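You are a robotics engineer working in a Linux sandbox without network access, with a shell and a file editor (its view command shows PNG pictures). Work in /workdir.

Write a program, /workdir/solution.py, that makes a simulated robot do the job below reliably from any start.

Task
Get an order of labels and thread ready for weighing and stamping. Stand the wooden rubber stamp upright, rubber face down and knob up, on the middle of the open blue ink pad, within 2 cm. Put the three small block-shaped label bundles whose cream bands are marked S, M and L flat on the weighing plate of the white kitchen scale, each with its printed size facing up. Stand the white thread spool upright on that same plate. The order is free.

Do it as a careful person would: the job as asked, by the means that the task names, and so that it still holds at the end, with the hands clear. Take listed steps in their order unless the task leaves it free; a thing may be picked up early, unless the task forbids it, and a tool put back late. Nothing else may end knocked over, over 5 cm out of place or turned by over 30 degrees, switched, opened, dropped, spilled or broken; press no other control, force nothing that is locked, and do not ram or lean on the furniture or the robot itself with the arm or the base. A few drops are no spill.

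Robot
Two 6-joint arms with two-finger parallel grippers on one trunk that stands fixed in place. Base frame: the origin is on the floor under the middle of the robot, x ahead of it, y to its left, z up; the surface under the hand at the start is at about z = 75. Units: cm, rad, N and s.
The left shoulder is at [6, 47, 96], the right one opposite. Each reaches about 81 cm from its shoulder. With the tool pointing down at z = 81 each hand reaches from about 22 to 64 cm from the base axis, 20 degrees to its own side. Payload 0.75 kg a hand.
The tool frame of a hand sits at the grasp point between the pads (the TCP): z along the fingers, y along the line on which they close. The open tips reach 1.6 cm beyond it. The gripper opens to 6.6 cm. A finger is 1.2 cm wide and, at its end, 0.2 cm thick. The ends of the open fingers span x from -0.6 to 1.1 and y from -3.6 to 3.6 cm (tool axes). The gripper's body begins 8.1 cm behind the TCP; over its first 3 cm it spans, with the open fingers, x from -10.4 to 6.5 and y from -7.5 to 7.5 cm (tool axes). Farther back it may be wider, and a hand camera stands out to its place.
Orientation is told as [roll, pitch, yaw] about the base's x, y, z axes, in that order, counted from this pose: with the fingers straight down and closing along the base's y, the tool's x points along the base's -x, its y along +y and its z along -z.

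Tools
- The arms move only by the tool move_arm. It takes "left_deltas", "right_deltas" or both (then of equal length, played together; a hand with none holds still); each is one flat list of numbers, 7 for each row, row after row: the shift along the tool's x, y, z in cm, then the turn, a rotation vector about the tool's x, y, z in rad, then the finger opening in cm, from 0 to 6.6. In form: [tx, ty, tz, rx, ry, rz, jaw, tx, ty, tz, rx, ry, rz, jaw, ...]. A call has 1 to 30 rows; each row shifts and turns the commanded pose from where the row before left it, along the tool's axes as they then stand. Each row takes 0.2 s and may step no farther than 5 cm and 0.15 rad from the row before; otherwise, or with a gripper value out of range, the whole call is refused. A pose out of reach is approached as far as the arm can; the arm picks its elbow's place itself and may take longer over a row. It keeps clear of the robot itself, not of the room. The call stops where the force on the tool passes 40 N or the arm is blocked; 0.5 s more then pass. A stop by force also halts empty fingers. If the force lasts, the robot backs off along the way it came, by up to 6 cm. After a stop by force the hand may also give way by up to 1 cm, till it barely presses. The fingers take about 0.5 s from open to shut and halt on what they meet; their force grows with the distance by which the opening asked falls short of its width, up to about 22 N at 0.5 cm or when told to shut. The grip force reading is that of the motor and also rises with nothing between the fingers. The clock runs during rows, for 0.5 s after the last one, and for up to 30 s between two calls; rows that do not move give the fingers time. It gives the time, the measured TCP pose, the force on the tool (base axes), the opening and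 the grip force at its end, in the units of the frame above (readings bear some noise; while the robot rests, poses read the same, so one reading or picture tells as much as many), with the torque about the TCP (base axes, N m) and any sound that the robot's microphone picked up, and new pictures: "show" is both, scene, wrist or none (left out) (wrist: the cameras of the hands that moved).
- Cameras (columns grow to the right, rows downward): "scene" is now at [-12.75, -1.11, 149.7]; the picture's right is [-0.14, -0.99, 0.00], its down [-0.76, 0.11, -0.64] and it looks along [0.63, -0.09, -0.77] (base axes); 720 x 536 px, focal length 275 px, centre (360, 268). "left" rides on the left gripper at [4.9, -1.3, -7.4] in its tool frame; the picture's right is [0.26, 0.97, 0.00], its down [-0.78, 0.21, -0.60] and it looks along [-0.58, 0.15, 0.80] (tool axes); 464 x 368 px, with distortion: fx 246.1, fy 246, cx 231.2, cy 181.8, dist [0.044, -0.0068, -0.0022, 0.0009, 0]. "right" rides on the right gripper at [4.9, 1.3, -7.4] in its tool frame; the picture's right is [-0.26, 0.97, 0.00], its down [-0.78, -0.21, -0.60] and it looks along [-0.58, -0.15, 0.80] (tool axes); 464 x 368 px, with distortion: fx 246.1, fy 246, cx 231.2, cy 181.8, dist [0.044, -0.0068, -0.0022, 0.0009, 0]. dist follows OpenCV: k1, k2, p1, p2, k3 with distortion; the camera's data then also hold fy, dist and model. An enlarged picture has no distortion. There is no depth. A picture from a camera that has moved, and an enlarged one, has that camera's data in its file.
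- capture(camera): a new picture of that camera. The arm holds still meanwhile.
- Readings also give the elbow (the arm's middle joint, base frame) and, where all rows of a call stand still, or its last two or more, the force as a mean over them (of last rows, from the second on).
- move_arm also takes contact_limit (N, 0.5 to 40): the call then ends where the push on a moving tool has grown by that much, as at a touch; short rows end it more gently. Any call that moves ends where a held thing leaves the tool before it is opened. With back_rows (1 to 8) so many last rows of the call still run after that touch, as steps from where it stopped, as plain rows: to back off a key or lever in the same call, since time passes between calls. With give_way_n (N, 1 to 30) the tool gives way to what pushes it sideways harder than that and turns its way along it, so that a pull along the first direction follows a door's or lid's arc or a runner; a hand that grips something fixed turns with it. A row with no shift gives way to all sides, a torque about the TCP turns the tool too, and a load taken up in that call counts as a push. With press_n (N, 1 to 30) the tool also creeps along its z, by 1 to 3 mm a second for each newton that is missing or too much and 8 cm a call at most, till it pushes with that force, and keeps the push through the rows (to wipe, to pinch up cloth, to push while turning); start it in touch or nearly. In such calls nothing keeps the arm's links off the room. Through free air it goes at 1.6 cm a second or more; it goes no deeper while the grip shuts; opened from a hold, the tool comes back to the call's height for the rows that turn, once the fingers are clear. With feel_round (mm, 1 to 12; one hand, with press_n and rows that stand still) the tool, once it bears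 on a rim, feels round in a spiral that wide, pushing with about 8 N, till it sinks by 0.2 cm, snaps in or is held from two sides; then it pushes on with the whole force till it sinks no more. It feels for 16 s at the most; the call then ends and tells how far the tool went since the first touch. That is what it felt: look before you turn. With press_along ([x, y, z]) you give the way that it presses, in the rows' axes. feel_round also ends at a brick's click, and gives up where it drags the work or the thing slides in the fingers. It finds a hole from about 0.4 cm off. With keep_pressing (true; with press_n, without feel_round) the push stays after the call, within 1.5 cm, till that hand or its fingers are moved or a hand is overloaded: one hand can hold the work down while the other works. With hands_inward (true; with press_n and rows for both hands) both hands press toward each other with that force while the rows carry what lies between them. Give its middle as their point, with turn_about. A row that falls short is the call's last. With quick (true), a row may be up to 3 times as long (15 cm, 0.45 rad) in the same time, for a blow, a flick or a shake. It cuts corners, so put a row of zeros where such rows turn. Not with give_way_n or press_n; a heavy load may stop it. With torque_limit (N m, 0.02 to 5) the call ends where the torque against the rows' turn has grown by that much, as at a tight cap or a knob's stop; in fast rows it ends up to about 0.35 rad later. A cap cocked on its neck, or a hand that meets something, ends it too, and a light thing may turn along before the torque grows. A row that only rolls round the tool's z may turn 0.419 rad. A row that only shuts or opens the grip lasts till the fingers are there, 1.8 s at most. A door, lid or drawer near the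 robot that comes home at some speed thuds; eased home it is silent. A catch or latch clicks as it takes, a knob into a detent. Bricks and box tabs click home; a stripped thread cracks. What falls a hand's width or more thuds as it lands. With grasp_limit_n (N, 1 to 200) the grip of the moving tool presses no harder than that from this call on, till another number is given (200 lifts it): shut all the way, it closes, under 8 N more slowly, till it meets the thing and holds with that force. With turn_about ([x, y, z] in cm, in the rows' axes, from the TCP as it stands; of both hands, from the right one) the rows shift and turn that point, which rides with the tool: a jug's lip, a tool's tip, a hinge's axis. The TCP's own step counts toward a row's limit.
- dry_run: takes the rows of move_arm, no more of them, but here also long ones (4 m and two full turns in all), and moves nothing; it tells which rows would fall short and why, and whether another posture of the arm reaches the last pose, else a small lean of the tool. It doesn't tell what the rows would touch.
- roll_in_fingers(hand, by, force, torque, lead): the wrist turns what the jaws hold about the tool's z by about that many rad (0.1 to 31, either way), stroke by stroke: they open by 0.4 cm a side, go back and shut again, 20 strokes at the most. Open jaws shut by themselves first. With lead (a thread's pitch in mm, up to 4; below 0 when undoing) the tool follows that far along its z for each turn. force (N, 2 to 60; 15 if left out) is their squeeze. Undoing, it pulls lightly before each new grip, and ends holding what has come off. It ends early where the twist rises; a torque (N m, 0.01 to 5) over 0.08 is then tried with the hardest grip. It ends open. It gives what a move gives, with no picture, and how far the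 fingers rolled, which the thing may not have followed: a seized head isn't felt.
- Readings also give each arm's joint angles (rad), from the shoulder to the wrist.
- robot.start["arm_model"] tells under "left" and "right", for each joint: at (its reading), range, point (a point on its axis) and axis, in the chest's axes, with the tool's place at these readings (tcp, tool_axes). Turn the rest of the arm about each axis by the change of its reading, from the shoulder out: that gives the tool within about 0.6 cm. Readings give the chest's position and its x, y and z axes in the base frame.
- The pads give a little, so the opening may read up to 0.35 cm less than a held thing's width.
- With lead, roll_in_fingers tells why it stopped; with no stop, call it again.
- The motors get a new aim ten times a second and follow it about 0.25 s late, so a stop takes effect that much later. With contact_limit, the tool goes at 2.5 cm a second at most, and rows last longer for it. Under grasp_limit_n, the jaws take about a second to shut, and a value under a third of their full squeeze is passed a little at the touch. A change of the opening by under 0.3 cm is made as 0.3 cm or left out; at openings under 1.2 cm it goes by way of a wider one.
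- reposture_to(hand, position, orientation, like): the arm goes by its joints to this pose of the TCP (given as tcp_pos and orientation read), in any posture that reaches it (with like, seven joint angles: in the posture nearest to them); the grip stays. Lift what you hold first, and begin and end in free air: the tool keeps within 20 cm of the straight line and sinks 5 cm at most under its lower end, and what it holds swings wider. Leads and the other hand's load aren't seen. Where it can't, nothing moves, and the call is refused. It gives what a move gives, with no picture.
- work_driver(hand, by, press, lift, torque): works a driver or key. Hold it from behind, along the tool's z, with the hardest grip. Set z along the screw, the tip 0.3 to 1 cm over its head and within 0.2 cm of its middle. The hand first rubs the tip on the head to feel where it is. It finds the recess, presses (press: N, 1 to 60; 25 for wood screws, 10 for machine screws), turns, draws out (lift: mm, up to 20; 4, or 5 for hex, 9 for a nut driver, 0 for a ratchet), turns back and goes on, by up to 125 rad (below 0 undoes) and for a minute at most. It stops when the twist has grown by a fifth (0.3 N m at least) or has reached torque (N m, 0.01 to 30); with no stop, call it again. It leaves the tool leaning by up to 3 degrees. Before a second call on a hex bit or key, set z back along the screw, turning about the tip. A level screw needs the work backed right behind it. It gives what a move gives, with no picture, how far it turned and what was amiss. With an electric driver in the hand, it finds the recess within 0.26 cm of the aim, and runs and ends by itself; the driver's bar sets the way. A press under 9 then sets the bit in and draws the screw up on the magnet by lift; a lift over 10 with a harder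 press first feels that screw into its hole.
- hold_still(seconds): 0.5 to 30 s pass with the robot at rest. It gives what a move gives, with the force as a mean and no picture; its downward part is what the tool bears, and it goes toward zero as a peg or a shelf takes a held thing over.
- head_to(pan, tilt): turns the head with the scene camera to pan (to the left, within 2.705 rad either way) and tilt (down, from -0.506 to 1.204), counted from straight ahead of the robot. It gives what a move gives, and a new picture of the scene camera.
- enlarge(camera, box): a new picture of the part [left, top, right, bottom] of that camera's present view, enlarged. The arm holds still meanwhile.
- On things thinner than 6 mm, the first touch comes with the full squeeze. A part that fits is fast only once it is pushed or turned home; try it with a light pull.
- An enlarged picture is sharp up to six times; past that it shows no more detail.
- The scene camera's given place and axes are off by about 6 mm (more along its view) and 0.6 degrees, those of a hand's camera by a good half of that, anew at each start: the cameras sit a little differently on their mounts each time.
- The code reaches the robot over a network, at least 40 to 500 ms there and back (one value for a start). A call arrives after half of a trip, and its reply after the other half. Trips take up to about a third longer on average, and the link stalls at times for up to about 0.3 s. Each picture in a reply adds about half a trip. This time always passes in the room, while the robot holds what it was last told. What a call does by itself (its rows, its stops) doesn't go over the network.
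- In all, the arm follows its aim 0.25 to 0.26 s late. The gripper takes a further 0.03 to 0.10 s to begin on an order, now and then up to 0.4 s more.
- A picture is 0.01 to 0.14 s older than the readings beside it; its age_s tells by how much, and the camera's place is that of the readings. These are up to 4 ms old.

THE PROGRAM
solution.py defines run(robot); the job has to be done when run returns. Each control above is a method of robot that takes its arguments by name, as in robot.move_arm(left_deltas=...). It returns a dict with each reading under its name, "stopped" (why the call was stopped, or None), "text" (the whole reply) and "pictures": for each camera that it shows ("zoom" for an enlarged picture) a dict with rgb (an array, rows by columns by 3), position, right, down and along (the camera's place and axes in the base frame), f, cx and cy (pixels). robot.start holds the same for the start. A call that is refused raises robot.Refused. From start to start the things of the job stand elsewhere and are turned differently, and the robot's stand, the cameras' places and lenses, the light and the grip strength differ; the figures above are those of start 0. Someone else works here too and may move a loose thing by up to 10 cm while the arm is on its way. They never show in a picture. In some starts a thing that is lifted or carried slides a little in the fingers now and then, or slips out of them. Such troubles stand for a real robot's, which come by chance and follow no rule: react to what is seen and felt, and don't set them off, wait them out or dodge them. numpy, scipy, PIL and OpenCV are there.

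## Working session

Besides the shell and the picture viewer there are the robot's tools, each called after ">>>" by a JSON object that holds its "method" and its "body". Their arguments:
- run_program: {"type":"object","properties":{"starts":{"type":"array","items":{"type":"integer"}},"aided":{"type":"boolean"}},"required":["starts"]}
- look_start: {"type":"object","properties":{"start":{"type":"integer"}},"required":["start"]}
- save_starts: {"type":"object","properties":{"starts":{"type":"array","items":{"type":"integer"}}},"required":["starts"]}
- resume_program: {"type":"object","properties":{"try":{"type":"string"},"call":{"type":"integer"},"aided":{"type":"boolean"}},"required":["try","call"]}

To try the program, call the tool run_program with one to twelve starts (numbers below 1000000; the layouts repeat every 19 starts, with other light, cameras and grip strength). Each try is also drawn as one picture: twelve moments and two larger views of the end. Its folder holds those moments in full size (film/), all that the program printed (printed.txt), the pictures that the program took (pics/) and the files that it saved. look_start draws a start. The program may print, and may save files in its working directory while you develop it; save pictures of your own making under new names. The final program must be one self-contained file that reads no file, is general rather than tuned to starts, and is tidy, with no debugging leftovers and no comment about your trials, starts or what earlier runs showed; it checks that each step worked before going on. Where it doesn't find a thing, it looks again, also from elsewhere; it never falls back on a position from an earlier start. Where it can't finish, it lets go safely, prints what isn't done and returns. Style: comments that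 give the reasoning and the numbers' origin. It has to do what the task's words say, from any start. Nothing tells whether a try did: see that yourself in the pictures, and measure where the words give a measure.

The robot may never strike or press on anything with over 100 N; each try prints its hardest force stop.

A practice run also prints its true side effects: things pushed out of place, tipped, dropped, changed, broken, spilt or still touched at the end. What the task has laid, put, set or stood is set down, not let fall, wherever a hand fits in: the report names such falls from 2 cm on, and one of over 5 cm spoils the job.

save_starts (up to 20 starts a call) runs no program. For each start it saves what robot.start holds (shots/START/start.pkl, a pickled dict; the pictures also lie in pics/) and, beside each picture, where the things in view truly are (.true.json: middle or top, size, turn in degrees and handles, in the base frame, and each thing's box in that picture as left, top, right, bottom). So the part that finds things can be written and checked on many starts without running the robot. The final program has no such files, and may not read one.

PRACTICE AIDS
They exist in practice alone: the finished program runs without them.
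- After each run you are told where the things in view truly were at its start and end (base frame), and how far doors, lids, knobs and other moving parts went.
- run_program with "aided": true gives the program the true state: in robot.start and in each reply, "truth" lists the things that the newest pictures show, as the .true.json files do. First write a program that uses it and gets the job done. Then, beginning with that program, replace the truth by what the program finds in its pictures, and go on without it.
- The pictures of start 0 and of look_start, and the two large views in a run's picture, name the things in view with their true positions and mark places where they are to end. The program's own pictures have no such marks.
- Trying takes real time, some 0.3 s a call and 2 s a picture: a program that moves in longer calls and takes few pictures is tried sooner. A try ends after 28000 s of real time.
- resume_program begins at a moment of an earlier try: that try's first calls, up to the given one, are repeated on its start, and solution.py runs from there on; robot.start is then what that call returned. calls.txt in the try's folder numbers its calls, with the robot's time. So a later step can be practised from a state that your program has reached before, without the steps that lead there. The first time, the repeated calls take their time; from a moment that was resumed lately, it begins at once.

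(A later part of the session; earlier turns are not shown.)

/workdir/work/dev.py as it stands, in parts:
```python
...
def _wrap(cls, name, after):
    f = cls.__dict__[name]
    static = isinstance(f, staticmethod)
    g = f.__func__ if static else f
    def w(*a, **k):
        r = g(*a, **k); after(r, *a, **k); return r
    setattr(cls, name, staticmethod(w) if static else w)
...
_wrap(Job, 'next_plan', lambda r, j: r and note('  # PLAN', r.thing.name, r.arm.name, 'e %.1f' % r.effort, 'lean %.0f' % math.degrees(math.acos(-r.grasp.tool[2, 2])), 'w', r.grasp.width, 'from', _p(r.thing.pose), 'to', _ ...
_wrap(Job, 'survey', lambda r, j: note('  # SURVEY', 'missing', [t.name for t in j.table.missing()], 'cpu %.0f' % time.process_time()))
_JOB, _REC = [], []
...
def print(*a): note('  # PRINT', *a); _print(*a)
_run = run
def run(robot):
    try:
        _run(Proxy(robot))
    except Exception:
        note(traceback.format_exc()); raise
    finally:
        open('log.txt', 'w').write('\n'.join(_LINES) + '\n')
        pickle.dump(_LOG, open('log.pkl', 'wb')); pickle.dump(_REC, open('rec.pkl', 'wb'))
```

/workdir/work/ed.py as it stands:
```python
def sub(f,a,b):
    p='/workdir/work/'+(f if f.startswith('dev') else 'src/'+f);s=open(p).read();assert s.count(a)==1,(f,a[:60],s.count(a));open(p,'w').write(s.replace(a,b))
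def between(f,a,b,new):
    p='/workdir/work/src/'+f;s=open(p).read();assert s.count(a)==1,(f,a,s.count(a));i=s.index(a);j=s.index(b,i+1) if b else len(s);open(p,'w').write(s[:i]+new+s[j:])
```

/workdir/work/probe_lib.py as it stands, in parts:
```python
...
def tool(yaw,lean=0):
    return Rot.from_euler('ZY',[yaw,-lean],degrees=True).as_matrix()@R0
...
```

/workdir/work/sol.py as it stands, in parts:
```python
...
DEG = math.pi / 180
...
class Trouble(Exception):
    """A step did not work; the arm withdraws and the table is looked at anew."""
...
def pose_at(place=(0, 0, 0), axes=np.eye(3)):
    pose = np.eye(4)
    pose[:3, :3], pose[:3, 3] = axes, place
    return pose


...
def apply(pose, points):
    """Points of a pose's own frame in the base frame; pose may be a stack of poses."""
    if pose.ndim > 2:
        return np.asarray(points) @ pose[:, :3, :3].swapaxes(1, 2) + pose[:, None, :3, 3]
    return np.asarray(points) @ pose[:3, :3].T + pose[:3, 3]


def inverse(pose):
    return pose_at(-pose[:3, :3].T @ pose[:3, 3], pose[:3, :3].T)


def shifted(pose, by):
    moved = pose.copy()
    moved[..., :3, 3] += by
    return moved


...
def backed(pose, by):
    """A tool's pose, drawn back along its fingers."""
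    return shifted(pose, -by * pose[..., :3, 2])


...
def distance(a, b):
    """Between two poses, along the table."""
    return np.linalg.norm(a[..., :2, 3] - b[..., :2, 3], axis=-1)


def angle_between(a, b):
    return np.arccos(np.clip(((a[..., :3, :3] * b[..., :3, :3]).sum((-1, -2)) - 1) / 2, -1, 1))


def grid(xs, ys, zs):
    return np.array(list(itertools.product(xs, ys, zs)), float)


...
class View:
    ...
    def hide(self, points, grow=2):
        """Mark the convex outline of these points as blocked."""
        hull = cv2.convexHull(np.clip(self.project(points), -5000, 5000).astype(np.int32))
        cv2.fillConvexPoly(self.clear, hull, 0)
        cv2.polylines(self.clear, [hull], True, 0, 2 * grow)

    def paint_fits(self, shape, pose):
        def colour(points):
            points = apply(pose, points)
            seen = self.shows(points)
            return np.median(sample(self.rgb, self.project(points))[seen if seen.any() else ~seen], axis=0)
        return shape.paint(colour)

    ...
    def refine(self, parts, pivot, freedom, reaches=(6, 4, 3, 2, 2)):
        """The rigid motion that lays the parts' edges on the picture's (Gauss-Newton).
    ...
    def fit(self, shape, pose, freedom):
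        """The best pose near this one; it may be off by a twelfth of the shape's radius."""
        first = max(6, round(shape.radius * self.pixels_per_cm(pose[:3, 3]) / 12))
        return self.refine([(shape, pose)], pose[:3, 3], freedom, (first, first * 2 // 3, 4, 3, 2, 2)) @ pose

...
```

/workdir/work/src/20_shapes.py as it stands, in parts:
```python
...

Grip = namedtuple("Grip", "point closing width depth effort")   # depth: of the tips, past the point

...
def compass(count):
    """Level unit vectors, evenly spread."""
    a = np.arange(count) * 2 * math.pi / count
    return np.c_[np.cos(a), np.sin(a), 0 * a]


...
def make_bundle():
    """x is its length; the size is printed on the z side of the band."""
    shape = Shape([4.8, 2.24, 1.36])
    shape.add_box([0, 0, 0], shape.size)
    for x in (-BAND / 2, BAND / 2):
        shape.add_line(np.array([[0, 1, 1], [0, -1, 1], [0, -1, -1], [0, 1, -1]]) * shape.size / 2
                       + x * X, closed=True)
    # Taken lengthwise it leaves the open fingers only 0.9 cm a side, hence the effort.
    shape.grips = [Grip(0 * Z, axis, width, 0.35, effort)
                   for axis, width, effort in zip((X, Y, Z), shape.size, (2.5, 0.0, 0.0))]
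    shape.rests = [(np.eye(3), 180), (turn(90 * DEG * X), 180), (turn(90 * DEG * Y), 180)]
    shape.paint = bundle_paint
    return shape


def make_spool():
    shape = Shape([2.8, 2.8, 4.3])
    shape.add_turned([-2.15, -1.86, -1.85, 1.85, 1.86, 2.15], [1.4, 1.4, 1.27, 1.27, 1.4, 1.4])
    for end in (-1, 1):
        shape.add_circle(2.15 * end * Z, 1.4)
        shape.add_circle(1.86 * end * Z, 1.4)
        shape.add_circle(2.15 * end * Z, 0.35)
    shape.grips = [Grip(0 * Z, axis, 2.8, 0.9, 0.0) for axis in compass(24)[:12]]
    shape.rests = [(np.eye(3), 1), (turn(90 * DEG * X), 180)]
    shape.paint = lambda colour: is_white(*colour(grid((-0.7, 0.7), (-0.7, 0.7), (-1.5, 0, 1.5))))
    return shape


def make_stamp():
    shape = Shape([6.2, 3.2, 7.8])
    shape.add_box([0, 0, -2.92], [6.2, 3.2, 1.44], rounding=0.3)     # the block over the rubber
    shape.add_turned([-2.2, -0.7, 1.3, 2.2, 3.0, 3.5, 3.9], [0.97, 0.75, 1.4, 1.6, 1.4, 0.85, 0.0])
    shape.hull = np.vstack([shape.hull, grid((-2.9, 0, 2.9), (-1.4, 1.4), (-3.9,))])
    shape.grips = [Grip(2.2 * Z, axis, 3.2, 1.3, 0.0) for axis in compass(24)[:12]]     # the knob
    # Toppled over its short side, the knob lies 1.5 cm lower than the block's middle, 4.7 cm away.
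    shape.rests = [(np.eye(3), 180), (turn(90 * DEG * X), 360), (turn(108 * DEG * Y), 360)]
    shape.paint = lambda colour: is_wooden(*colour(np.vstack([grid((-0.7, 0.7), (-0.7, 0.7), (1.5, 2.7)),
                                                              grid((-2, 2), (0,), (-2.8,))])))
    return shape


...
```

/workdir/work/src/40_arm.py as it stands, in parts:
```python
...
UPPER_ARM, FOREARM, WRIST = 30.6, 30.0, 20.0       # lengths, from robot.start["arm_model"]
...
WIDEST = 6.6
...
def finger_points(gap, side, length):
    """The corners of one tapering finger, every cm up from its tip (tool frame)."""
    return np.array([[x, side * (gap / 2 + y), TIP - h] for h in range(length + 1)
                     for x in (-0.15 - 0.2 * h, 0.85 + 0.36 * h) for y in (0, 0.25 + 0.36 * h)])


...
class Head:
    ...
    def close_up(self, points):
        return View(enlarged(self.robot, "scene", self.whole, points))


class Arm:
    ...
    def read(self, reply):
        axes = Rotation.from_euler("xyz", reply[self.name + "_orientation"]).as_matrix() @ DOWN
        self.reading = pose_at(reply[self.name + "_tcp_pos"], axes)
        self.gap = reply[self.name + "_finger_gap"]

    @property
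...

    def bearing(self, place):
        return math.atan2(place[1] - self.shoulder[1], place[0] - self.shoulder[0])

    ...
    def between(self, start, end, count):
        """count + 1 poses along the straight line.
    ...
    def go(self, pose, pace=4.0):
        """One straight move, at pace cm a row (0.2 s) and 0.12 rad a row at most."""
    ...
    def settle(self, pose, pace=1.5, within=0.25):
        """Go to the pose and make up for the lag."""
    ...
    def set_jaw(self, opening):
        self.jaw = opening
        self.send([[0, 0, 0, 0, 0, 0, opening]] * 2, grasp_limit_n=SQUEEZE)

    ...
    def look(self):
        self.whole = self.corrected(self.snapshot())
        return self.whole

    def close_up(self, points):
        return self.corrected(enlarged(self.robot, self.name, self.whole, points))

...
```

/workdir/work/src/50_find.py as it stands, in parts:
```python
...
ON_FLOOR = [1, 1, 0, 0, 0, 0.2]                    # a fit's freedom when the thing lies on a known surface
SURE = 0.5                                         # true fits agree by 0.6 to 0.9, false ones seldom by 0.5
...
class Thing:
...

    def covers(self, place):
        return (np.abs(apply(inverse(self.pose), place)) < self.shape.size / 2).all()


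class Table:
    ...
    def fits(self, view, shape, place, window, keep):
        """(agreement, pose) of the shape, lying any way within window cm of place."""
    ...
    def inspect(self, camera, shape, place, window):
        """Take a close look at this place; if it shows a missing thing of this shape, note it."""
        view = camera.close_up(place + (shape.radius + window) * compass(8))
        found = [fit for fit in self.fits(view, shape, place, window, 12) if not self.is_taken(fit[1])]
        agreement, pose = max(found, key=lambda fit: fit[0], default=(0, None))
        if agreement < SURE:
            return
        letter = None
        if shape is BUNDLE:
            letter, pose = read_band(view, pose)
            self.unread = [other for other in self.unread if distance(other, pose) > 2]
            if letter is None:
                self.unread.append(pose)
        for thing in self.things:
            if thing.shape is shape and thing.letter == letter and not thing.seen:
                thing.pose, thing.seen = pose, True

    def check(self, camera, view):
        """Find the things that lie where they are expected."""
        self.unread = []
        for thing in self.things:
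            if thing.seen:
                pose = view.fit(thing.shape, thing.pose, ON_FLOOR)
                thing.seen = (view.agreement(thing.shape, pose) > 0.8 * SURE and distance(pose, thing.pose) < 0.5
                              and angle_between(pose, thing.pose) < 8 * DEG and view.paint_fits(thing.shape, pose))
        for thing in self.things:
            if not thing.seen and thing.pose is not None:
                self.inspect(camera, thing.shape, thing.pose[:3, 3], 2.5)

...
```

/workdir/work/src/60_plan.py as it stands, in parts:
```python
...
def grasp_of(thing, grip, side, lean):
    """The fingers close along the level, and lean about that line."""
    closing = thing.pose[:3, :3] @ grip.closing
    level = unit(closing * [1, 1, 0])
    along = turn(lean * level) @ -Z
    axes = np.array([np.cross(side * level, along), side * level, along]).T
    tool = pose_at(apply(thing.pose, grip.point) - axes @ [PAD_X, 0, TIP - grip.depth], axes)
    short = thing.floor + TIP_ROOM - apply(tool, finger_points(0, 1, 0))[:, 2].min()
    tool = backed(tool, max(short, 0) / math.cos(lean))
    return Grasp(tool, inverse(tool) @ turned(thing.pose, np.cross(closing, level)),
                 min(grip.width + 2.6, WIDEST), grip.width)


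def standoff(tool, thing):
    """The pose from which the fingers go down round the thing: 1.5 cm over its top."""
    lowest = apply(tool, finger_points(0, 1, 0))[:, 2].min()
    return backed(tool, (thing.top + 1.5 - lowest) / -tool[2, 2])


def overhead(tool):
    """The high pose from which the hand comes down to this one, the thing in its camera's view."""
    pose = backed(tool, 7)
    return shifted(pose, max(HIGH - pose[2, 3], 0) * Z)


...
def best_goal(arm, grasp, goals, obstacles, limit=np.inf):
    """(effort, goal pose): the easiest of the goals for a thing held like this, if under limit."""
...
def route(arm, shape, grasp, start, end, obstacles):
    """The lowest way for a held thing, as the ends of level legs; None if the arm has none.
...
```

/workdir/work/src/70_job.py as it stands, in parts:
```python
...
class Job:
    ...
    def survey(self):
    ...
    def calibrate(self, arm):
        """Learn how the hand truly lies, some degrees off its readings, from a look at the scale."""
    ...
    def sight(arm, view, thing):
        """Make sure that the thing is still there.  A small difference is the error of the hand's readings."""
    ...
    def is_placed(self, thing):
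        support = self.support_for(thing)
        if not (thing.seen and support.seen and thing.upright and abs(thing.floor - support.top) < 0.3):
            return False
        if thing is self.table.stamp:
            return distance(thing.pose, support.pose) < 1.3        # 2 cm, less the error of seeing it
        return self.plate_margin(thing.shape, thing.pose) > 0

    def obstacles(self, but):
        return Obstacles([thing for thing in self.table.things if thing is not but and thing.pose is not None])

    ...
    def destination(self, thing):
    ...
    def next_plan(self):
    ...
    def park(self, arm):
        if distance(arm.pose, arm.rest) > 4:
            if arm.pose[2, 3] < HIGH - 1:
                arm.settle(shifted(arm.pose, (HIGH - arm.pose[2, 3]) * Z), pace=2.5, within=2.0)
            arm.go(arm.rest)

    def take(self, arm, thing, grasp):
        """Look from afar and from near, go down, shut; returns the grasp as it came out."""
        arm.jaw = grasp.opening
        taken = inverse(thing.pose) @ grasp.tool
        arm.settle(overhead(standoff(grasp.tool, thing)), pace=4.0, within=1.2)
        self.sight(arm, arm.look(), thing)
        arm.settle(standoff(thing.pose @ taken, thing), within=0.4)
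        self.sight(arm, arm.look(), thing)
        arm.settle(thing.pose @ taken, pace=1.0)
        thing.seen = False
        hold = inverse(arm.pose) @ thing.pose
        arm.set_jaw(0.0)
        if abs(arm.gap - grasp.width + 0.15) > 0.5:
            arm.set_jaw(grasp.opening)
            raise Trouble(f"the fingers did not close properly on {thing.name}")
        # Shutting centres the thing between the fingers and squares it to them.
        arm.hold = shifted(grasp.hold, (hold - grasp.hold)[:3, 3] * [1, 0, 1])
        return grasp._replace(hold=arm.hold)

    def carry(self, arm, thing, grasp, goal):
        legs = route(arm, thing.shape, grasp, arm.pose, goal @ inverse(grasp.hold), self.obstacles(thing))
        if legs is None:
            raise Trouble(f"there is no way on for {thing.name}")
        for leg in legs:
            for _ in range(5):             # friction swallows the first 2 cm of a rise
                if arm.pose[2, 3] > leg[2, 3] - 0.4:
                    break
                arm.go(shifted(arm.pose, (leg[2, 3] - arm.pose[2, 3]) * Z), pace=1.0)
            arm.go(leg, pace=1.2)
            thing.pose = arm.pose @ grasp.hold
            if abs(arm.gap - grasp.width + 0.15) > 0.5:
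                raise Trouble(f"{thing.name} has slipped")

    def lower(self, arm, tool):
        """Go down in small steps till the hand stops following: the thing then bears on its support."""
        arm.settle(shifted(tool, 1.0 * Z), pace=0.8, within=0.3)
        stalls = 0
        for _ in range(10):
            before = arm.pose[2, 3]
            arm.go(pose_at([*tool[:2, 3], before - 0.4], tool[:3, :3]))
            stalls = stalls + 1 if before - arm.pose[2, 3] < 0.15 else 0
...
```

View /workdir/work/a.png

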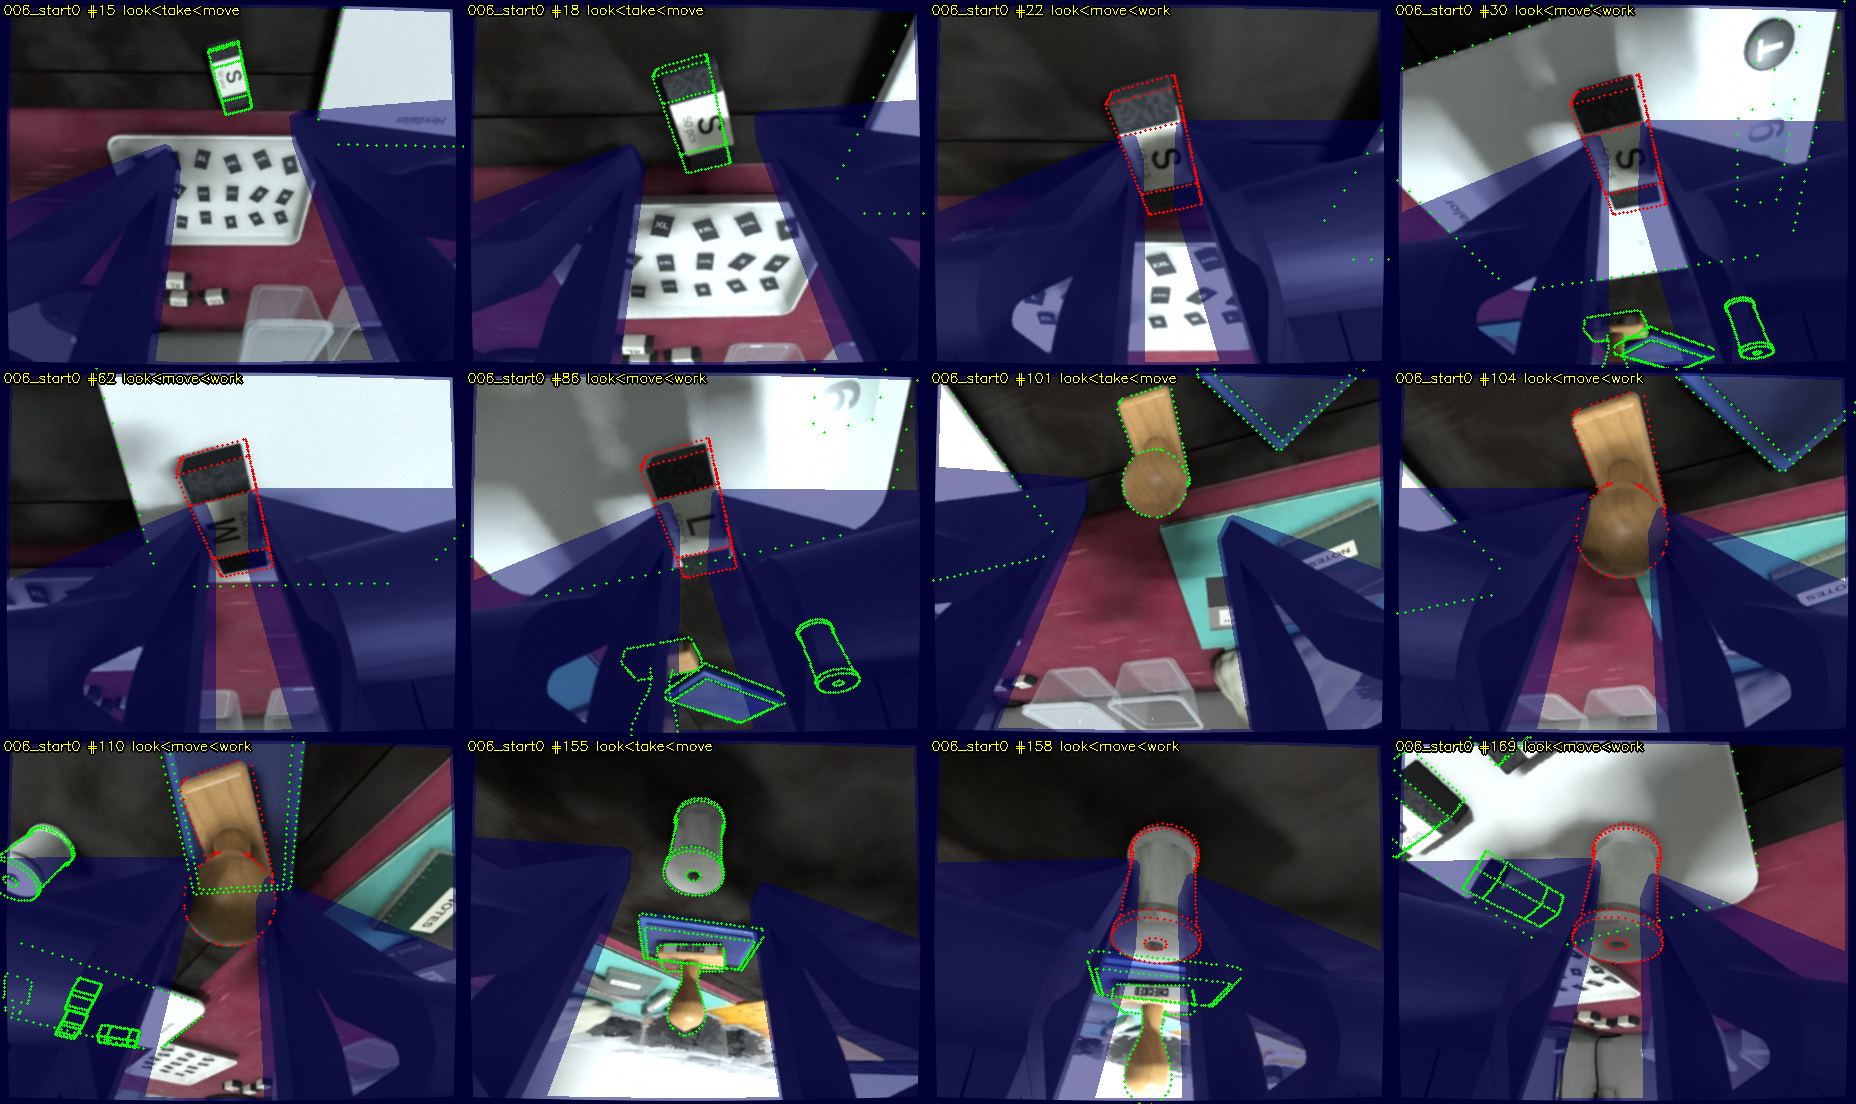

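```bash
cd /workdir; python3 - <<'E'
import sys;sys.path.insert(0,'work')
from ed import *
sub('20_shapes.py','Grip = namedtuple("Grip", "point closing width depth effort")   # depth: of the tips, past the point',
 '# A way to take a thing: the fingers open to opening, and their tips go depth past the point.\nGrip = namedtuple("Grip", "point closing width opening depth effort")')
sub('20_shapes.py','''Grip(0 * Z, axis, width, 0.35, effort)
''','''Grip(0 * Z, axis, width, min(width + 2.6, 6.6), 0.35, effort)
''')
sub('20_shapes.py','Grip(0 * Z, axis, 2.8, 0.9, 0.0)','Grip(0 * Z, axis, 2.5, 6.2, 0.9, 0.0)')
sub('20_shapes.py','Grip(2.2 * Z, axis, 3.2, 1.3, 0.0)','Grip(2.2 * Z, axis, 3.2, 6.6, 1.3, 0.0)')
sub('20_shapes.py','1.27, 1.27','1.25, 1.25')
sub('60_plan.py','''np.cross(closing, level)),
                 min(grip.width + 2.6, WIDEST), grip.width)''','''np.cross(closing, level)), grip.opening, grip.width)''')
sub('40_arm.py','''        self.gap = reply[self.name + "_finger_gap"]
''','''        self.gap, self.elbow = reply[self.name + "_finger_gap"], np.array(reply[self.name + "_elbow"])
''')
sub('40_arm.py','''    def bearing(self, place):''','''    def hide_in(self, view):
        """Mark what the arm may hide: the fingers, the gripper's body, and links 8 cm thick."""
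        cube = grid(*[(-4, 4)] * 3)
        joints = [self.shoulder, self.elbow, backed(self.pose, WRIST)[:3, 3], backed(self.pose, 12)[:3, 3]]
        for a, b in zip(joints, joints[1:]):
            view.hide(np.vstack([a + cube, b + cube]))
        for points in (np.vstack([finger_points(self.gap, side, 9) for side in (-1, 1)]),
                       grid((-2.5, 3.5), (-7.5, 7.5), (-8.1, -12)), grid((-10.4, 6.5), (-2.5, 2.5), (-7, -13))):
            view.hide(apply(self.pose, points))

    def holds(self, width):
        """The pads give, so the gap reads about 0.3 cm under the width."""
        return abs(self.gap + 0.3 - width) < 0.4

    def bearing(self, place):''')
sub('50_find.py','''    def covers(self, place):''','''    def is_still_in(self, view):
        pose = view.fit(self.shape, self.pose, ON_FLOOR)
        return (view.agreement(self.shape, pose) > 0.8 * SURE and distance(pose, self.pose) < 0.5
                and angle_between(pose, self.pose) < 8 * DEG and view.paint_fits(self.shape, pose))

    def covers(self, place):''')
between('50_find.py','''            if thing.seen:
                pose = view.fit''','''        for thing in self.things:
            if not thing.seen and thing.pose is not None''','''            thing.seen = thing.seen and thing.is_still_in(view)
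''')
between('70_job.py','    def take(self','def run(robot)','''    def take(self, arm, thing, grasp):
        """Look from afar and from near, go down, shut; returns the grasp as it came out."""
        arm.jaw = grasp.opening
        taken = inverse(thing.pose) @ grasp.tool
        arm.settle(overhead(standoff(grasp.tool, thing)), pace=4.0, within=1.2)
        self.sight(arm, arm.look(), thing)
        arm.settle(standoff(thing.pose @ taken, thing), within=0.4)
        self.sight(arm, arm.look(), thing)
        arm.settle(thing.pose @ taken, pace=1.0)
        thing.seen = False
        hold = inverse(arm.pose) @ thing.pose
        arm.set_jaw(0.0)
        if not arm.holds(grasp.width):
            self.let_go(arm, thing, grasp)
            raise Trouble(f"the fingers did not close properly on {thing.name}")
        # Shutting centres the thing between the fingers and squares it to them.
        arm.hold = shifted(grasp.hold, (hold - grasp.hold)[:3, 3] * [1, 0, 1])
        return grasp._replace(hold=arm.hold)

    def carry(self, arm, thing, grasp, goal):
        legs = route(arm, thing.shape, grasp, arm.pose, goal @ inverse(grasp.hold), self.obstacles(thing))
        if legs is None:
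            raise Trouble(f"there is no way on for {thing.name}")
        for leg in legs:
            for _ in range(5):             # friction swallows the first 2 cm of a rise
                if arm.pose[2, 3] > leg[2, 3] - 0.4:
                    break
                arm.go(shifted(arm.pose, (leg[2, 3] - arm.pose[2, 3]) * Z), pace=1.0)
            arm.go(leg, pace=1.2)
            thing.pose = arm.pose @ grasp.hold
            if not arm.holds(grasp.width):
                raise Trouble(f"{thing.name} has slipped")

    def has_moved(self, support, arm, thing):
        """Look past the arm at where its load is to go, and find that anew if someone has shifted it."""
        place = support.pose[:3, 3]
        view = self.head.close_up(place + (support.shape.radius + 10) * compass(8))
        arm.hide_in(view)
        view.hide(apply(thing.pose, thing.shape.hull))
        if support.is_still_in(view):
            return False
        agreement, pose = max(self.table.fits(view, support.shape, place, 12, 12), key=lambda fit: fit[0],
                              default=(0, None))
        if agreement < 0.8 * SURE:
            support.seen = False
            raise Trouble(f"{support.name} is not to be seen")
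        support.pose = pose
        return True

    def lower(self, arm, tool):
        """Go down in small steps till the hand stops following: the thing then bears on its support."""
        arm.settle(shifted(tool, 1.0 * Z), pace=0.8, within=0.3)
        stalls = 0
        for _ in range(10):
            before = arm.pose[2, 3]
            arm.go(pose_at([*tool[:2, 3], before - 0.4], tool[:3, :3]))
            stalls = stalls + 1 if before - arm.pose[2, 3] < 0.15 else 0
            if stalls >= (2 if arm.pose[2, 3] < tool[2, 3] + 0.5 else 4):
                arm.go(shifted(arm.pose, 0.4 * (stalls - 0.5) * Z))        # take the push off again
                return
        raise Trouble("the hand found nothing to set its load on")

    def let_go(self, arm, thing, grasp):
        thing.pose = arm.pose @ grasp.hold
        arm.set_jaw(grasp.opening)
        arm.hold = None
        arm.settle(standoff(arm.pose, thing), pace=1.0, within=1.0)

    def deliver(self, arm, thing, grasp, goal, support):
        for _ in range(3):
            self.carry(arm, thing, grasp, goal)
            if support is None or not self.has_moved(support, arm, thing):
                break
            _, goal = best_goal(arm, grasp, self.destination(thing), self.obstacles(thing))
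            if goal is None:
                raise Trouble(f"{support.name} has moved out of reach")
        view = arm.look()
        if support:
            view.hide(apply(arm.pose @ grasp.hold, thing.shape.hull), grow=6)
            pose = view.refine([(support.shape, support.pose)], goal[:3, 3], [0.5, 0.5, 0, 0, 0, 0],
                               (14, 9, 5, 3)) @ support.pose
            arm.offset = arm.offset + support.pose[:3, 3] - pose[:3, 3]
        self.lower(arm, goal @ inverse(grasp.hold))
        self.let_go(arm, thing, grasp)

    def move(self, plan):
        arm, thing = plan.arm, plan.thing
        self.calibrate(arm)
        grasp = self.take(arm, thing, plan.grasp)
        origin = arm.pose @ grasp.hold
        try:
            self.deliver(arm, thing, grasp, plan.goal, plan.support)
        except Trouble:
            if arm.hold is not None:
                arm.set_jaw(0.0)
                if arm.gap > 0.6:
                    self.deliver(arm, thing, grasp, origin, None)
                else:
                    arm.look()
                arm.hold = None
            raise

    def work(self):
        for arm in self.arms:
            self.park(arm)
        for _ in range(10):
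            self.survey()
            plan = self.next_plan()
            if plan is None:
                break
            try:
                self.move(plan)
            except Trouble as trouble:
                print("trouble:", trouble)
                plan.thing.failed.append(plan.grasp.tool)
            self.park(plan.arm)
        left = [thing.name for thing in self.loads if not self.is_placed(thing)]
        print("not done: " + ", ".join(left) if left else "done")


''')
sub('dev.py',"_wrap(Job, 'survey'","""_wrap(Job, 'deliver', lambda r, *a: None)
_wrap(Job, 'survey'""")
E
work/build.sh work/dev.py
```

```text
(no output)
```

>>> {"method": "run_program", "body": {"starts": [1,2,3,4,5,6,7,8], "aided": true}}

```text
start 1: the program ran to its end; ended at 338 s after 215 calls; force stops 0; side effects: none; picture: runs/007_start1/film.png
truly, at the start (base frame, cm): rubber stamp middle [49.9, 3.7, 78.9], turned 0.0 degrees; ink pad middle [42.1, 20.6, 75.6], turned -5.0 degrees; label bundle middle [40.6, -28.9, 75.7], turned -113.0 degrees; kitchen scale pan top [50.8, -10.0, 76.8], turned -90.0 degrees; label bundle middle [35.0, -23.4, 75.7], turned -97.0 degrees; label bundle middle [52.7, -35.7, 75.7], turned 71.0 degrees; thread spool middle [51.8, 9.3, 77.1], turned 3.0 degrees; kitchen scale tare button middle [40.4, -15.5, 76.9], slid to -0.0 (shut 0.0, open 0.2); kitchen scale middle [49.0, -10.0, 75.9], turned -90.0 degrees; size label middle [63.1, -22.5, 74.9], turned 26.0 degrees; size label middle [63.7, -19.5, 74.9], turned 19.0 degrees; size label middle [63.6, -25.4, 74.9], turned 21.0 degrees; size label middle [63.1, -28.5, 74.9], turned -16.0 degrees; size label middle [63.2, -31.5, 74.9], turned 0.0 degrees; size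 label middle [63.8, -34.5, 74.9], turned 20.0 degrees; size label middle [67.6, -22.4, 74.9], turned -32.0 degrees
truly, at the end (base frame, cm): rubber stamp middle [42.4, 20.7, 80.0], turned 11.0 degrees; ink pad middle [42.1, 20.6, 75.6], turned -5.0 degrees; label bundle middle [47.0, -13.4, 77.5], turned -91.0 degrees; kitchen scale pan top [50.7, -9.9, 76.8], turned -90.0 degrees; label bundle middle [52.9, -13.8, 77.5], turned -150.0 degrees; label bundle middle [45.9, -4.8, 77.5], turned 88.0 degrees; thread spool middle [50.8, -5.1, 78.9], turned -26.0 degrees; kitchen scale tare button middle [40.4, -15.5, 76.9], slid to -0.0 (shut 0.0, open 0.2)
truly, parts that move: kitchen scale tare button slides from 0 (shut) to 2 (open) mm: -0 at the start, -0 to -0 on the way, -0 at the end
trouble: the scale is not where it was
trouble: the scale is not where it was
trouble: the scale is not where it was
trouble: the stamp is not where it was
trouble: the stamp is not where it was
not done: the spool

start 2: the program ran to its end; ended at 233 s after 186 calls; force stops 0; side effects: none; picture: runs/007_start2/film.png
truly, at the start (base frame, cm): rubber stamp middle [35.2, 15.1, 78.9], turned 0.0 degrees; ink pad middle [47.1, 8.9, 75.6], turned -54.0 degrees; label bundle middle [50.0, -24.5, 75.7], turned -145.0 degrees; kitchen scale pan top [45.8, -10.0, 76.8], turned -90.0 degrees; label bundle middle [31.3, -31.2, 75.7], turned -64.0 degrees; label bundle middle [41.2, -35.0, 75.7], turned 172.0 degrees; thread spool middle [29.0, 2.8, 77.1], turned -15.0 degrees; kitchen scale tare button middle [35.4, -15.5, 76.9], slid to -0.0 (shut 0.0, open 0.2); kitchen scale middle [44.0, -10.0, 75.9], turned -90.0 degrees; size label middle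 [58.1, -28.5, 74.9], turned -16.0 degrees; size label middle [58.6, -25.4, 74.9], turned 21.0 degrees; size label middle [58.1, -22.5, 74.9], turned 26.0 degrees; size label middle [58.2, -31.5, 74.9], turned 0.0 degrees; size label middle [58.8, -34.5, 74.9], turned 20.0 degrees; size label middle [58.7, -19.5, 74.9], turned 19.0 degrees; size label middle [62.5, -25.4, 74.9], turned -2.0 degrees
truly, at the end (base frame, cm): rubber stamp middle [46.9, 9.3, 80.0], turned -46.0 degrees; ink pad middle [47.1, 8.9, 75.6], turned -54.0 degrees; label bundle middle [41.7, -14.0, 77.5], turned -90.0 degrees; kitchen scale pan top [45.8, -10.0, 76.8], turned -90.0 degrees; label bundle middle [41.8, -5.9, 77.5], turned -90.0 degrees; label bundle middle [47.8, -14.0, 77.5], turned -180.0 degrees; thread spool middle [49.9, -5.5, 78.9], turned -44.0 degrees; kitchen scale tare button middle [35.3, -15.5, 76.9], slid to -0.0 (shut 0.0, open 0.2); size label middle [58.8, -34.5, 74.9], turned 20.0 degrees; size label middle [58.2, -31.5, 74.9], turned 0.0 degrees
truly, parts that move: kitchen scale tare button slides from 0 (shut) to 2 (open) mm: -0 at the start, -0 to -0 on the way, -0 at the end
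done

start 3: the program ran to its end; ended at 321 s after 278 calls; force stops 0; side effects: none; picture: runs/007_start3/film.png
truly, at the start (base frame, cm): rubber stamp middle [43.8, 16.8, 78.9], turned 0.0 degrees; ink pad middle [45.0, 39.9, 75.6], turned -65.0 degrees; label bundle middle [33.3, -18.9, 75.7], turned 101.0 degrees; kitchen scale pan top [45.8, 0.0, 76.8], turned -90.0 degrees; label bundle middle [40.2, -16.6, 75.7], turned -149.0 degrees; label bundle middle [44.6, -22.4, 75.7], turned -151.0 degrees; thread spool middle [31.5, 11.8, 77.1], turned -167.0 degrees; kitchen scale tare button middle [35.4, -5.5, 76.9], slid to -0.0 (shut 0.0, open 0.2); kitchen scale middle [44.0, 0.0, 75.9], turned -90.0 degrees; size label middle [58.1, -12.5, 74.9], turned 26.0 degrees; size label middle [58.7, -9.5, 74.9], turned 19.0 degrees; size label middle [58.6, -15.4, 74.9], turned 21.0 degrees; size label middle [58.1, -18.5, 74.9], turned -16.0 degrees
truly, at the end (base frame, cm): rubber stamp middle [44.5, 39.1, 80.0], turned -59.0 degrees; ink pad middle [45.0, 39.9, 75.6], turned -65.0 degrees; label bundle middle [41.8, -4.1, 77.5], turned 91.0 degrees; kitchen scale pan top [45.8, 0.0, 76.8], turned -90.0 degrees; label bundle middle [47.7, -3.7, 77.5], turned -150.0 degrees; label bundle middle [41.6, 2.4, 77.5], turned 91.0 degrees; thread spool middle [47.7, 4.4, 78.9], turned 164.0 degrees; pen middle [63.7, 43.0, 75.3], turned 14.0 degrees
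truly, parts that move: kitchen scale tare button slides from 0 (shut) to 2 (open) mm: -0 at the start, -0 to -0 on the way, -0 at the end
trouble: bundle M is not where it was
trouble: there is no way on for bundle L
trouble: the fingers did not close properly on the stamp
done

start 4: the program ran to its end; ended at 300 s after 226 calls; force stops 0; side effects: none; picture: runs/007_start4/film.png
truly, at the start (base frame, cm): rubber stamp middle [40.0, 19.3, 78.9], turned 0.0 degrees; ink pad middle [48.4, 38.4, 75.6], turned -174.0 degrees; label bundle middle [54.2, -23.7, 75.7], turned -30.0 degrees; kitchen scale pan top [50.8, 0.0, 76.8], turned -90.0 degrees; label bundle middle [43.6, -17.1, 75.7], turned 80.0 degrees; label bundle middle [37.2, -29.8, 75.7], turned -135.0 degrees; thread spool middle [47.2, 29.0, 77.1], turned -163.0 degrees; kitchen scale tare button middle [40.4, -5.5, 76.9], slid to -0.0 (shut 0.0, open 0.2); kitchen scale middle [49.0, 0.0, 75.9], turned -90.0 degrees; notebook middle [68.5, 32.3, 75.4], turned -158.0 degrees; marker middle [70.6, 39.5, 75.9], turned -70.0 degrees; pen middle [68.7, 43.0, 75.3], turned 14.0 degrees; ledger middle [72.6, 33.4, 74.7], turned -90.0 degrees; size label middle [63.1, -12.4, 74.9], turned 26.0 degrees; plastic mailer middle [74.7, 28.7, 75.3], its own corners [[70.1, 38.6, 76.1], [68.4, 19.8, 75.0], [79.4, 18.8, 75.0], [81.0, 37.7, 75.0]], 100% lying open; size label middle [63.7, -9.5, 74.9], turned 19.0 degrees
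truly, at the end (base frame, cm): rubber stamp middle [48.8, 38.2, 80.0], turned 4.0 degrees; ink pad middle [48.4, 38.4, 75.6], turned -174.0 degrees; label bundle middle [48.8, -4.2, 77.5], turned 46.0 degrees; kitchen scale pan top [50.8, 0.0, 76.8], turned -90.0 degrees; label bundle middle [46.1, 1.2, 77.5], turned 91.0 degrees; label bundle middle [55.0, -4.1, 77.5], turned -91.0 degrees; thread spool middle [52.7, 3.8, 78.9], turned 124.0 degrees
truly, parts that move: kitchen scale tare button slides from 0 (shut) to 2 (open) mm: -0 at the start, -0 to -0 on the way, -0 at the end
trouble: there is no way on for bundle M
done

start 5: the program ran to its end; ended at 270 s after 230 calls; force stops 0; side effects: none; picture: runs/007_start5/film.png
truly, at the start (base frame, cm): rubber stamp middle [41.5, 17.0, 78.9], turned 0.0 degrees; ink pad middle [47.6, 32.7, 75.6], turned 18.0 degrees; label bundle middle [38.9, -22.0, 75.7], turned 21.0 degrees; kitchen scale pan top [50.8, -5.0, 76.8], turned -90.0 degrees; label bundle middle [50.8, -29.8, 75.7], turned -113.0 degrees; label bundle middle [41.9, -31.8, 75.7], turned 153.0 degrees; thread spool middle [38.2, 25.6, 77.1], turned -92.0 degrees; kitchen scale tare button middle [40.4, -10.5, 76.9], slid to -0.0 (shut 0.0, open 0.2); kitchen scale middle [49.0, -5.0, 75.9], turned -90.0 degrees; size label middle [63.1, -17.5, 74.9], turned 26.0 degrees; size label middle [63.7, -14.5, 74.9], turned 19.0 degrees; size label middle [63.6, -20.4, 74.9], turned 21.0 degrees; size label middle [63.1, -23.5, 74.9], turned -16.0 degrees; size label middle [63.2, -26.5, 74.9], turned 0.0 degrees; size label middle [63.8, -29.5, 74.9], turned 20.0 degrees; size label middle [67.6, -17.4, 74.9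], turned -32.0 degrees
truly, at the end (base frame, cm): rubber stamp middle [47.8, 32.6, 80.0], turned 6.0 degrees; ink pad middle [47.6, 32.7, 75.6], turned 18.0 degrees; label bundle middle [46.9, -8.9, 77.5], turned 90.0 degrees; kitchen scale pan top [50.7, -5.1, 76.8], turned -90.0 degrees; label bundle middle [52.5, -8.9, 77.5], turned -150.0 degrees; label bundle middle [46.4, -0.7, 77.5], turned 88.0 degrees; thread spool middle [52.2, -0.9, 78.9], turned -171.0 degrees
truly, parts that move: kitchen scale tare button slides from 0 (shut) to 2 (open) mm: -0 at the start, -0 to -0 on the way, -0 at the end
trouble: the spool is not where it was
not done: the spool

start 6: the program ran to its end; ended at 258 s after 196 calls; force stops 0; side effects: none; picture: runs/007_start6/film.png
truly, at the start (base frame, cm): rubber stamp middle [49.7, 26.9, 78.9], turned 0.0 degrees; ink pad middle [35.2, 25.1, 75.6], turned -177.0 degrees; label bundle middle [44.3, -15.7, 75.7], turned 10.0 degrees; kitchen scale pan top [45.8, 0.0, 76.8], turned -90.0 degrees; label bundle middle [31.8, -25.9, 75.7], turned 120.0 degrees; label bundle middle [42.4, -34.9, 75.7], turned -103.0 degrees; thread spool middle [38.5, 15.8, 77.1], turned 76.0 degrees; kitchen scale tare button middle [35.4, -5.5, 76.9], slid to -0.0 (shut 0.0, open 0.2); kitchen scale middle [44.0, 0.0, 75.9], turned -90.0 degrees; size label middle [58.1, -18.5, 74.9], turned -16.0 degrees; size label middle [58.2, -21.5, 74.9], turned 0.0 degrees; size label middle [58.6, -15.4, 74.9], turned 21.0 degrees; size label middle [58.8, -24.5, 74.9], turned 20.0 degrees; size label middle [58.1, -12.5, 74.9], turned 26.0 degrees; size label middle [58.7, -9.5, 74.9], turned 19.0 degrees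; size label middle [62.2, -21.5, 74.9], turned -34.0 degrees
truly, at the end (base frame, cm): rubber stamp middle [35.2, 25.0, 80.0], turned -1.0 degrees; ink pad middle [35.2, 25.1, 75.6], turned -177.0 degrees; label bundle middle [41.9, -4.0, 77.5], turned 90.0 degrees; kitchen scale pan top [45.8, 0.0, 76.8], turned -90.0 degrees; label bundle middle [47.7, -3.7, 77.5], turned 30.0 degrees; label bundle middle [40.9, 3.6, 77.5], turned -90.0 degrees; thread spool middle [45.6, 4.0, 78.9], turned 47.0 degrees; pen middle [63.7, 43.0, 75.3], turned 14.0 degrees; marker middle [65.6, 39.5, 75.9], turned -70.0 degrees
truly, parts that move: kitchen scale tare button slides from 0 (shut) to 2 (open) mm: -0 at the start, -0 to -0 on the way, -0 at the end
done

start 7: the program ran to its end; ended at 352 s after 249 calls; force stops 0; side effects: none; picture: runs/007_start7/film.png
truly, at the start (base frame, cm): rubber stamp middle [50.1, 13.8, 78.9], turned 0.0 degrees; ink pad middle [48.5, 29.5, 75.6], turned -99.0 degrees; label bundle middle [35.4, -30.7, 75.7], turned 130.0 degrees; kitchen scale pan top [45.8, -10.0, 76.8], turned -90.0 degrees; label bundle middle [29.9, -26.8, 75.7], turned 90.0 degrees; label bundle middle [46.9, -42.1, 75.7], turned 158.0 degrees; thread spool middle [28.8, -3.9, 77.1], turned 167.0 degrees; size label middle [58.8, -34.5, 74.9], turned 20.0 degrees; kitchen scale middle [44.0, -10.0, 75.9], turned -90.0 degrees; size label middle [58.2, -31.5, 74.9], turned 0.0 degrees; size label middle [58.1, -28.5, 74.9], turned -16.0 degrees; kitchen scale tare button middle [35.4, -15.5, 76.9], slid to -0.0 (shut 0.0, open 0.2); size label middle [62.7, -34.4, 74.9], turned -21.0 degrees; size label middle [62.2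, -31.5, 74.9], turned -34.0 degrees; size label middle [62.6, -28.6, 74.9], turned 1.0 degrees; sorting tray middle [62.5, -27.0, 75.3], turned -90.0 degrees
truly, at the end (base frame, cm): rubber stamp middle [48.4, 29.2, 80.0], turned 72.0 degrees; ink pad middle [48.5, 29.5, 75.6], turned -99.0 degrees; label bundle middle [41.3, -14.0, 77.5], turned 90.0 degrees; kitchen scale pan top [45.6, -10.1, 76.8], turned -90.0 degrees; label bundle middle [47.5, -13.9, 77.5], turned 90.0 degrees; label bundle middle [41.3, -6.4, 77.5], turned -90.0 degrees; thread spool middle [45.5, -5.8, 78.9], turned 168.0 degrees; kitchen scale tare button middle [35.2, -15.5, 76.9], slid to -0.0 (shut 0.0, open 0.2); size label middle [58.8, -34.5, 74.9], turned 20.0 degrees; size label middle [62.7, -34.4, 74.9], turned -21.0 degrees
truly, parts that move: kitchen scale tare button slides from 0 (shut) to 2 (open) mm: -0 at the start, -0 to -0 on the way, -0 at the end
done

start 8: the program ran to its end; ended at 497 s after 311 calls; force stops 0; side effects: stamp tipped; stamp was dropped, not set down; picture: runs/007_start8/film.png
truly, at the start (base frame, cm): rubber stamp middle [37.3, 15.6, 78.9], turned 0.0 degrees; ink pad middle [35.5, 29.0, 75.6], turned 160.0 degrees; label bundle middle [44.2, -29.6, 75.7], turned 155.0 degrees; kitchen scale pan top [40.8, -10.0, 76.8], turned -90.0 degrees; label bundle middle [27.2, -29.1, 75.7], turned -11.0 degrees; label bundle middle [27.9, -35.1, 75.7], turned -126.0 degrees; thread spool middle [24.5, 20.5, 77.1], turned 163.0 degrees; kitchen scale tare button middle [30.4, -15.5, 76.9], slid to -0.0 (shut 0.0, open 0.2); kitchen scale middle [39.0, -10.0, 75.9], turned -90.0 degrees; size label middle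 [53.1, -22.5, 74.9], turned 26.0 degrees; size label middle [53.7, -19.5, 74.9], turned 19.0 degrees; size label middle [53.6, -25.4, 74.9], turned 21.0 degrees; size label middle [53.1, -28.5, 74.9], turned -16.0 degrees; size label middle [53.2, -31.5, 74.9], turned 0.0 degrees; size label middle [57.6, -22.4, 74.9], turned -32.0 degrees; size label middle [58.0, -19.5, 74.9], turned -20.0 degrees
truly, at the end (base frame, cm): rubber stamp middle [48.7, 39.7, 76.6], turned 76.0 degrees; ink pad middle [35.5, 29.0, 75.6], turned 160.0 degrees; label bundle middle [38.9, -14.2, 77.5], turned -180.0 degrees; kitchen scale pan top [40.8, -10.0, 76.8], turned -90.0 degrees; label bundle middle [44.9, -14.0, 77.5], turned -91.0 degrees; label bundle middle [37.0, -5.7, 77.5], turned -90.0 degrees; thread spool middle [42.7, -6.1, 78.9], turned 41.0 degrees; size label middle [53.8, -34.5, 74.9], turned 20.0 degrees; size label middle [53.2, -31.5, 74.9], turned 0.0 degrees; kitchen scale tare button middle [30.4, -15.5, 76.9], slid to -0.0 (shut 0.0, open 0.2); size label middle [53.1, -28.5, 74.9], turned -16.0 degrees; size label middle [57.7, -34.5, 74.9], turned -21.0 degrees; size label middle [57.2, -31.5, 74.9], turned -34.0 degrees; pen middle [58.7, 33.0, 75.3], turned 14.0 degrees; size label middle [53.6, -25.4, 74.9], turned 21.0 degrees; size label middle [57.6, -28.6, 74.9], turned 1.0 degrees
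truly, parts that move: kitchen scale tare button slides from 0 (shut) to 2 (open) mm: -0 at the start, -0 to -0 on the way, -0 at the end
trouble: the stamp has slipped
not done: the stamp, the spool
```

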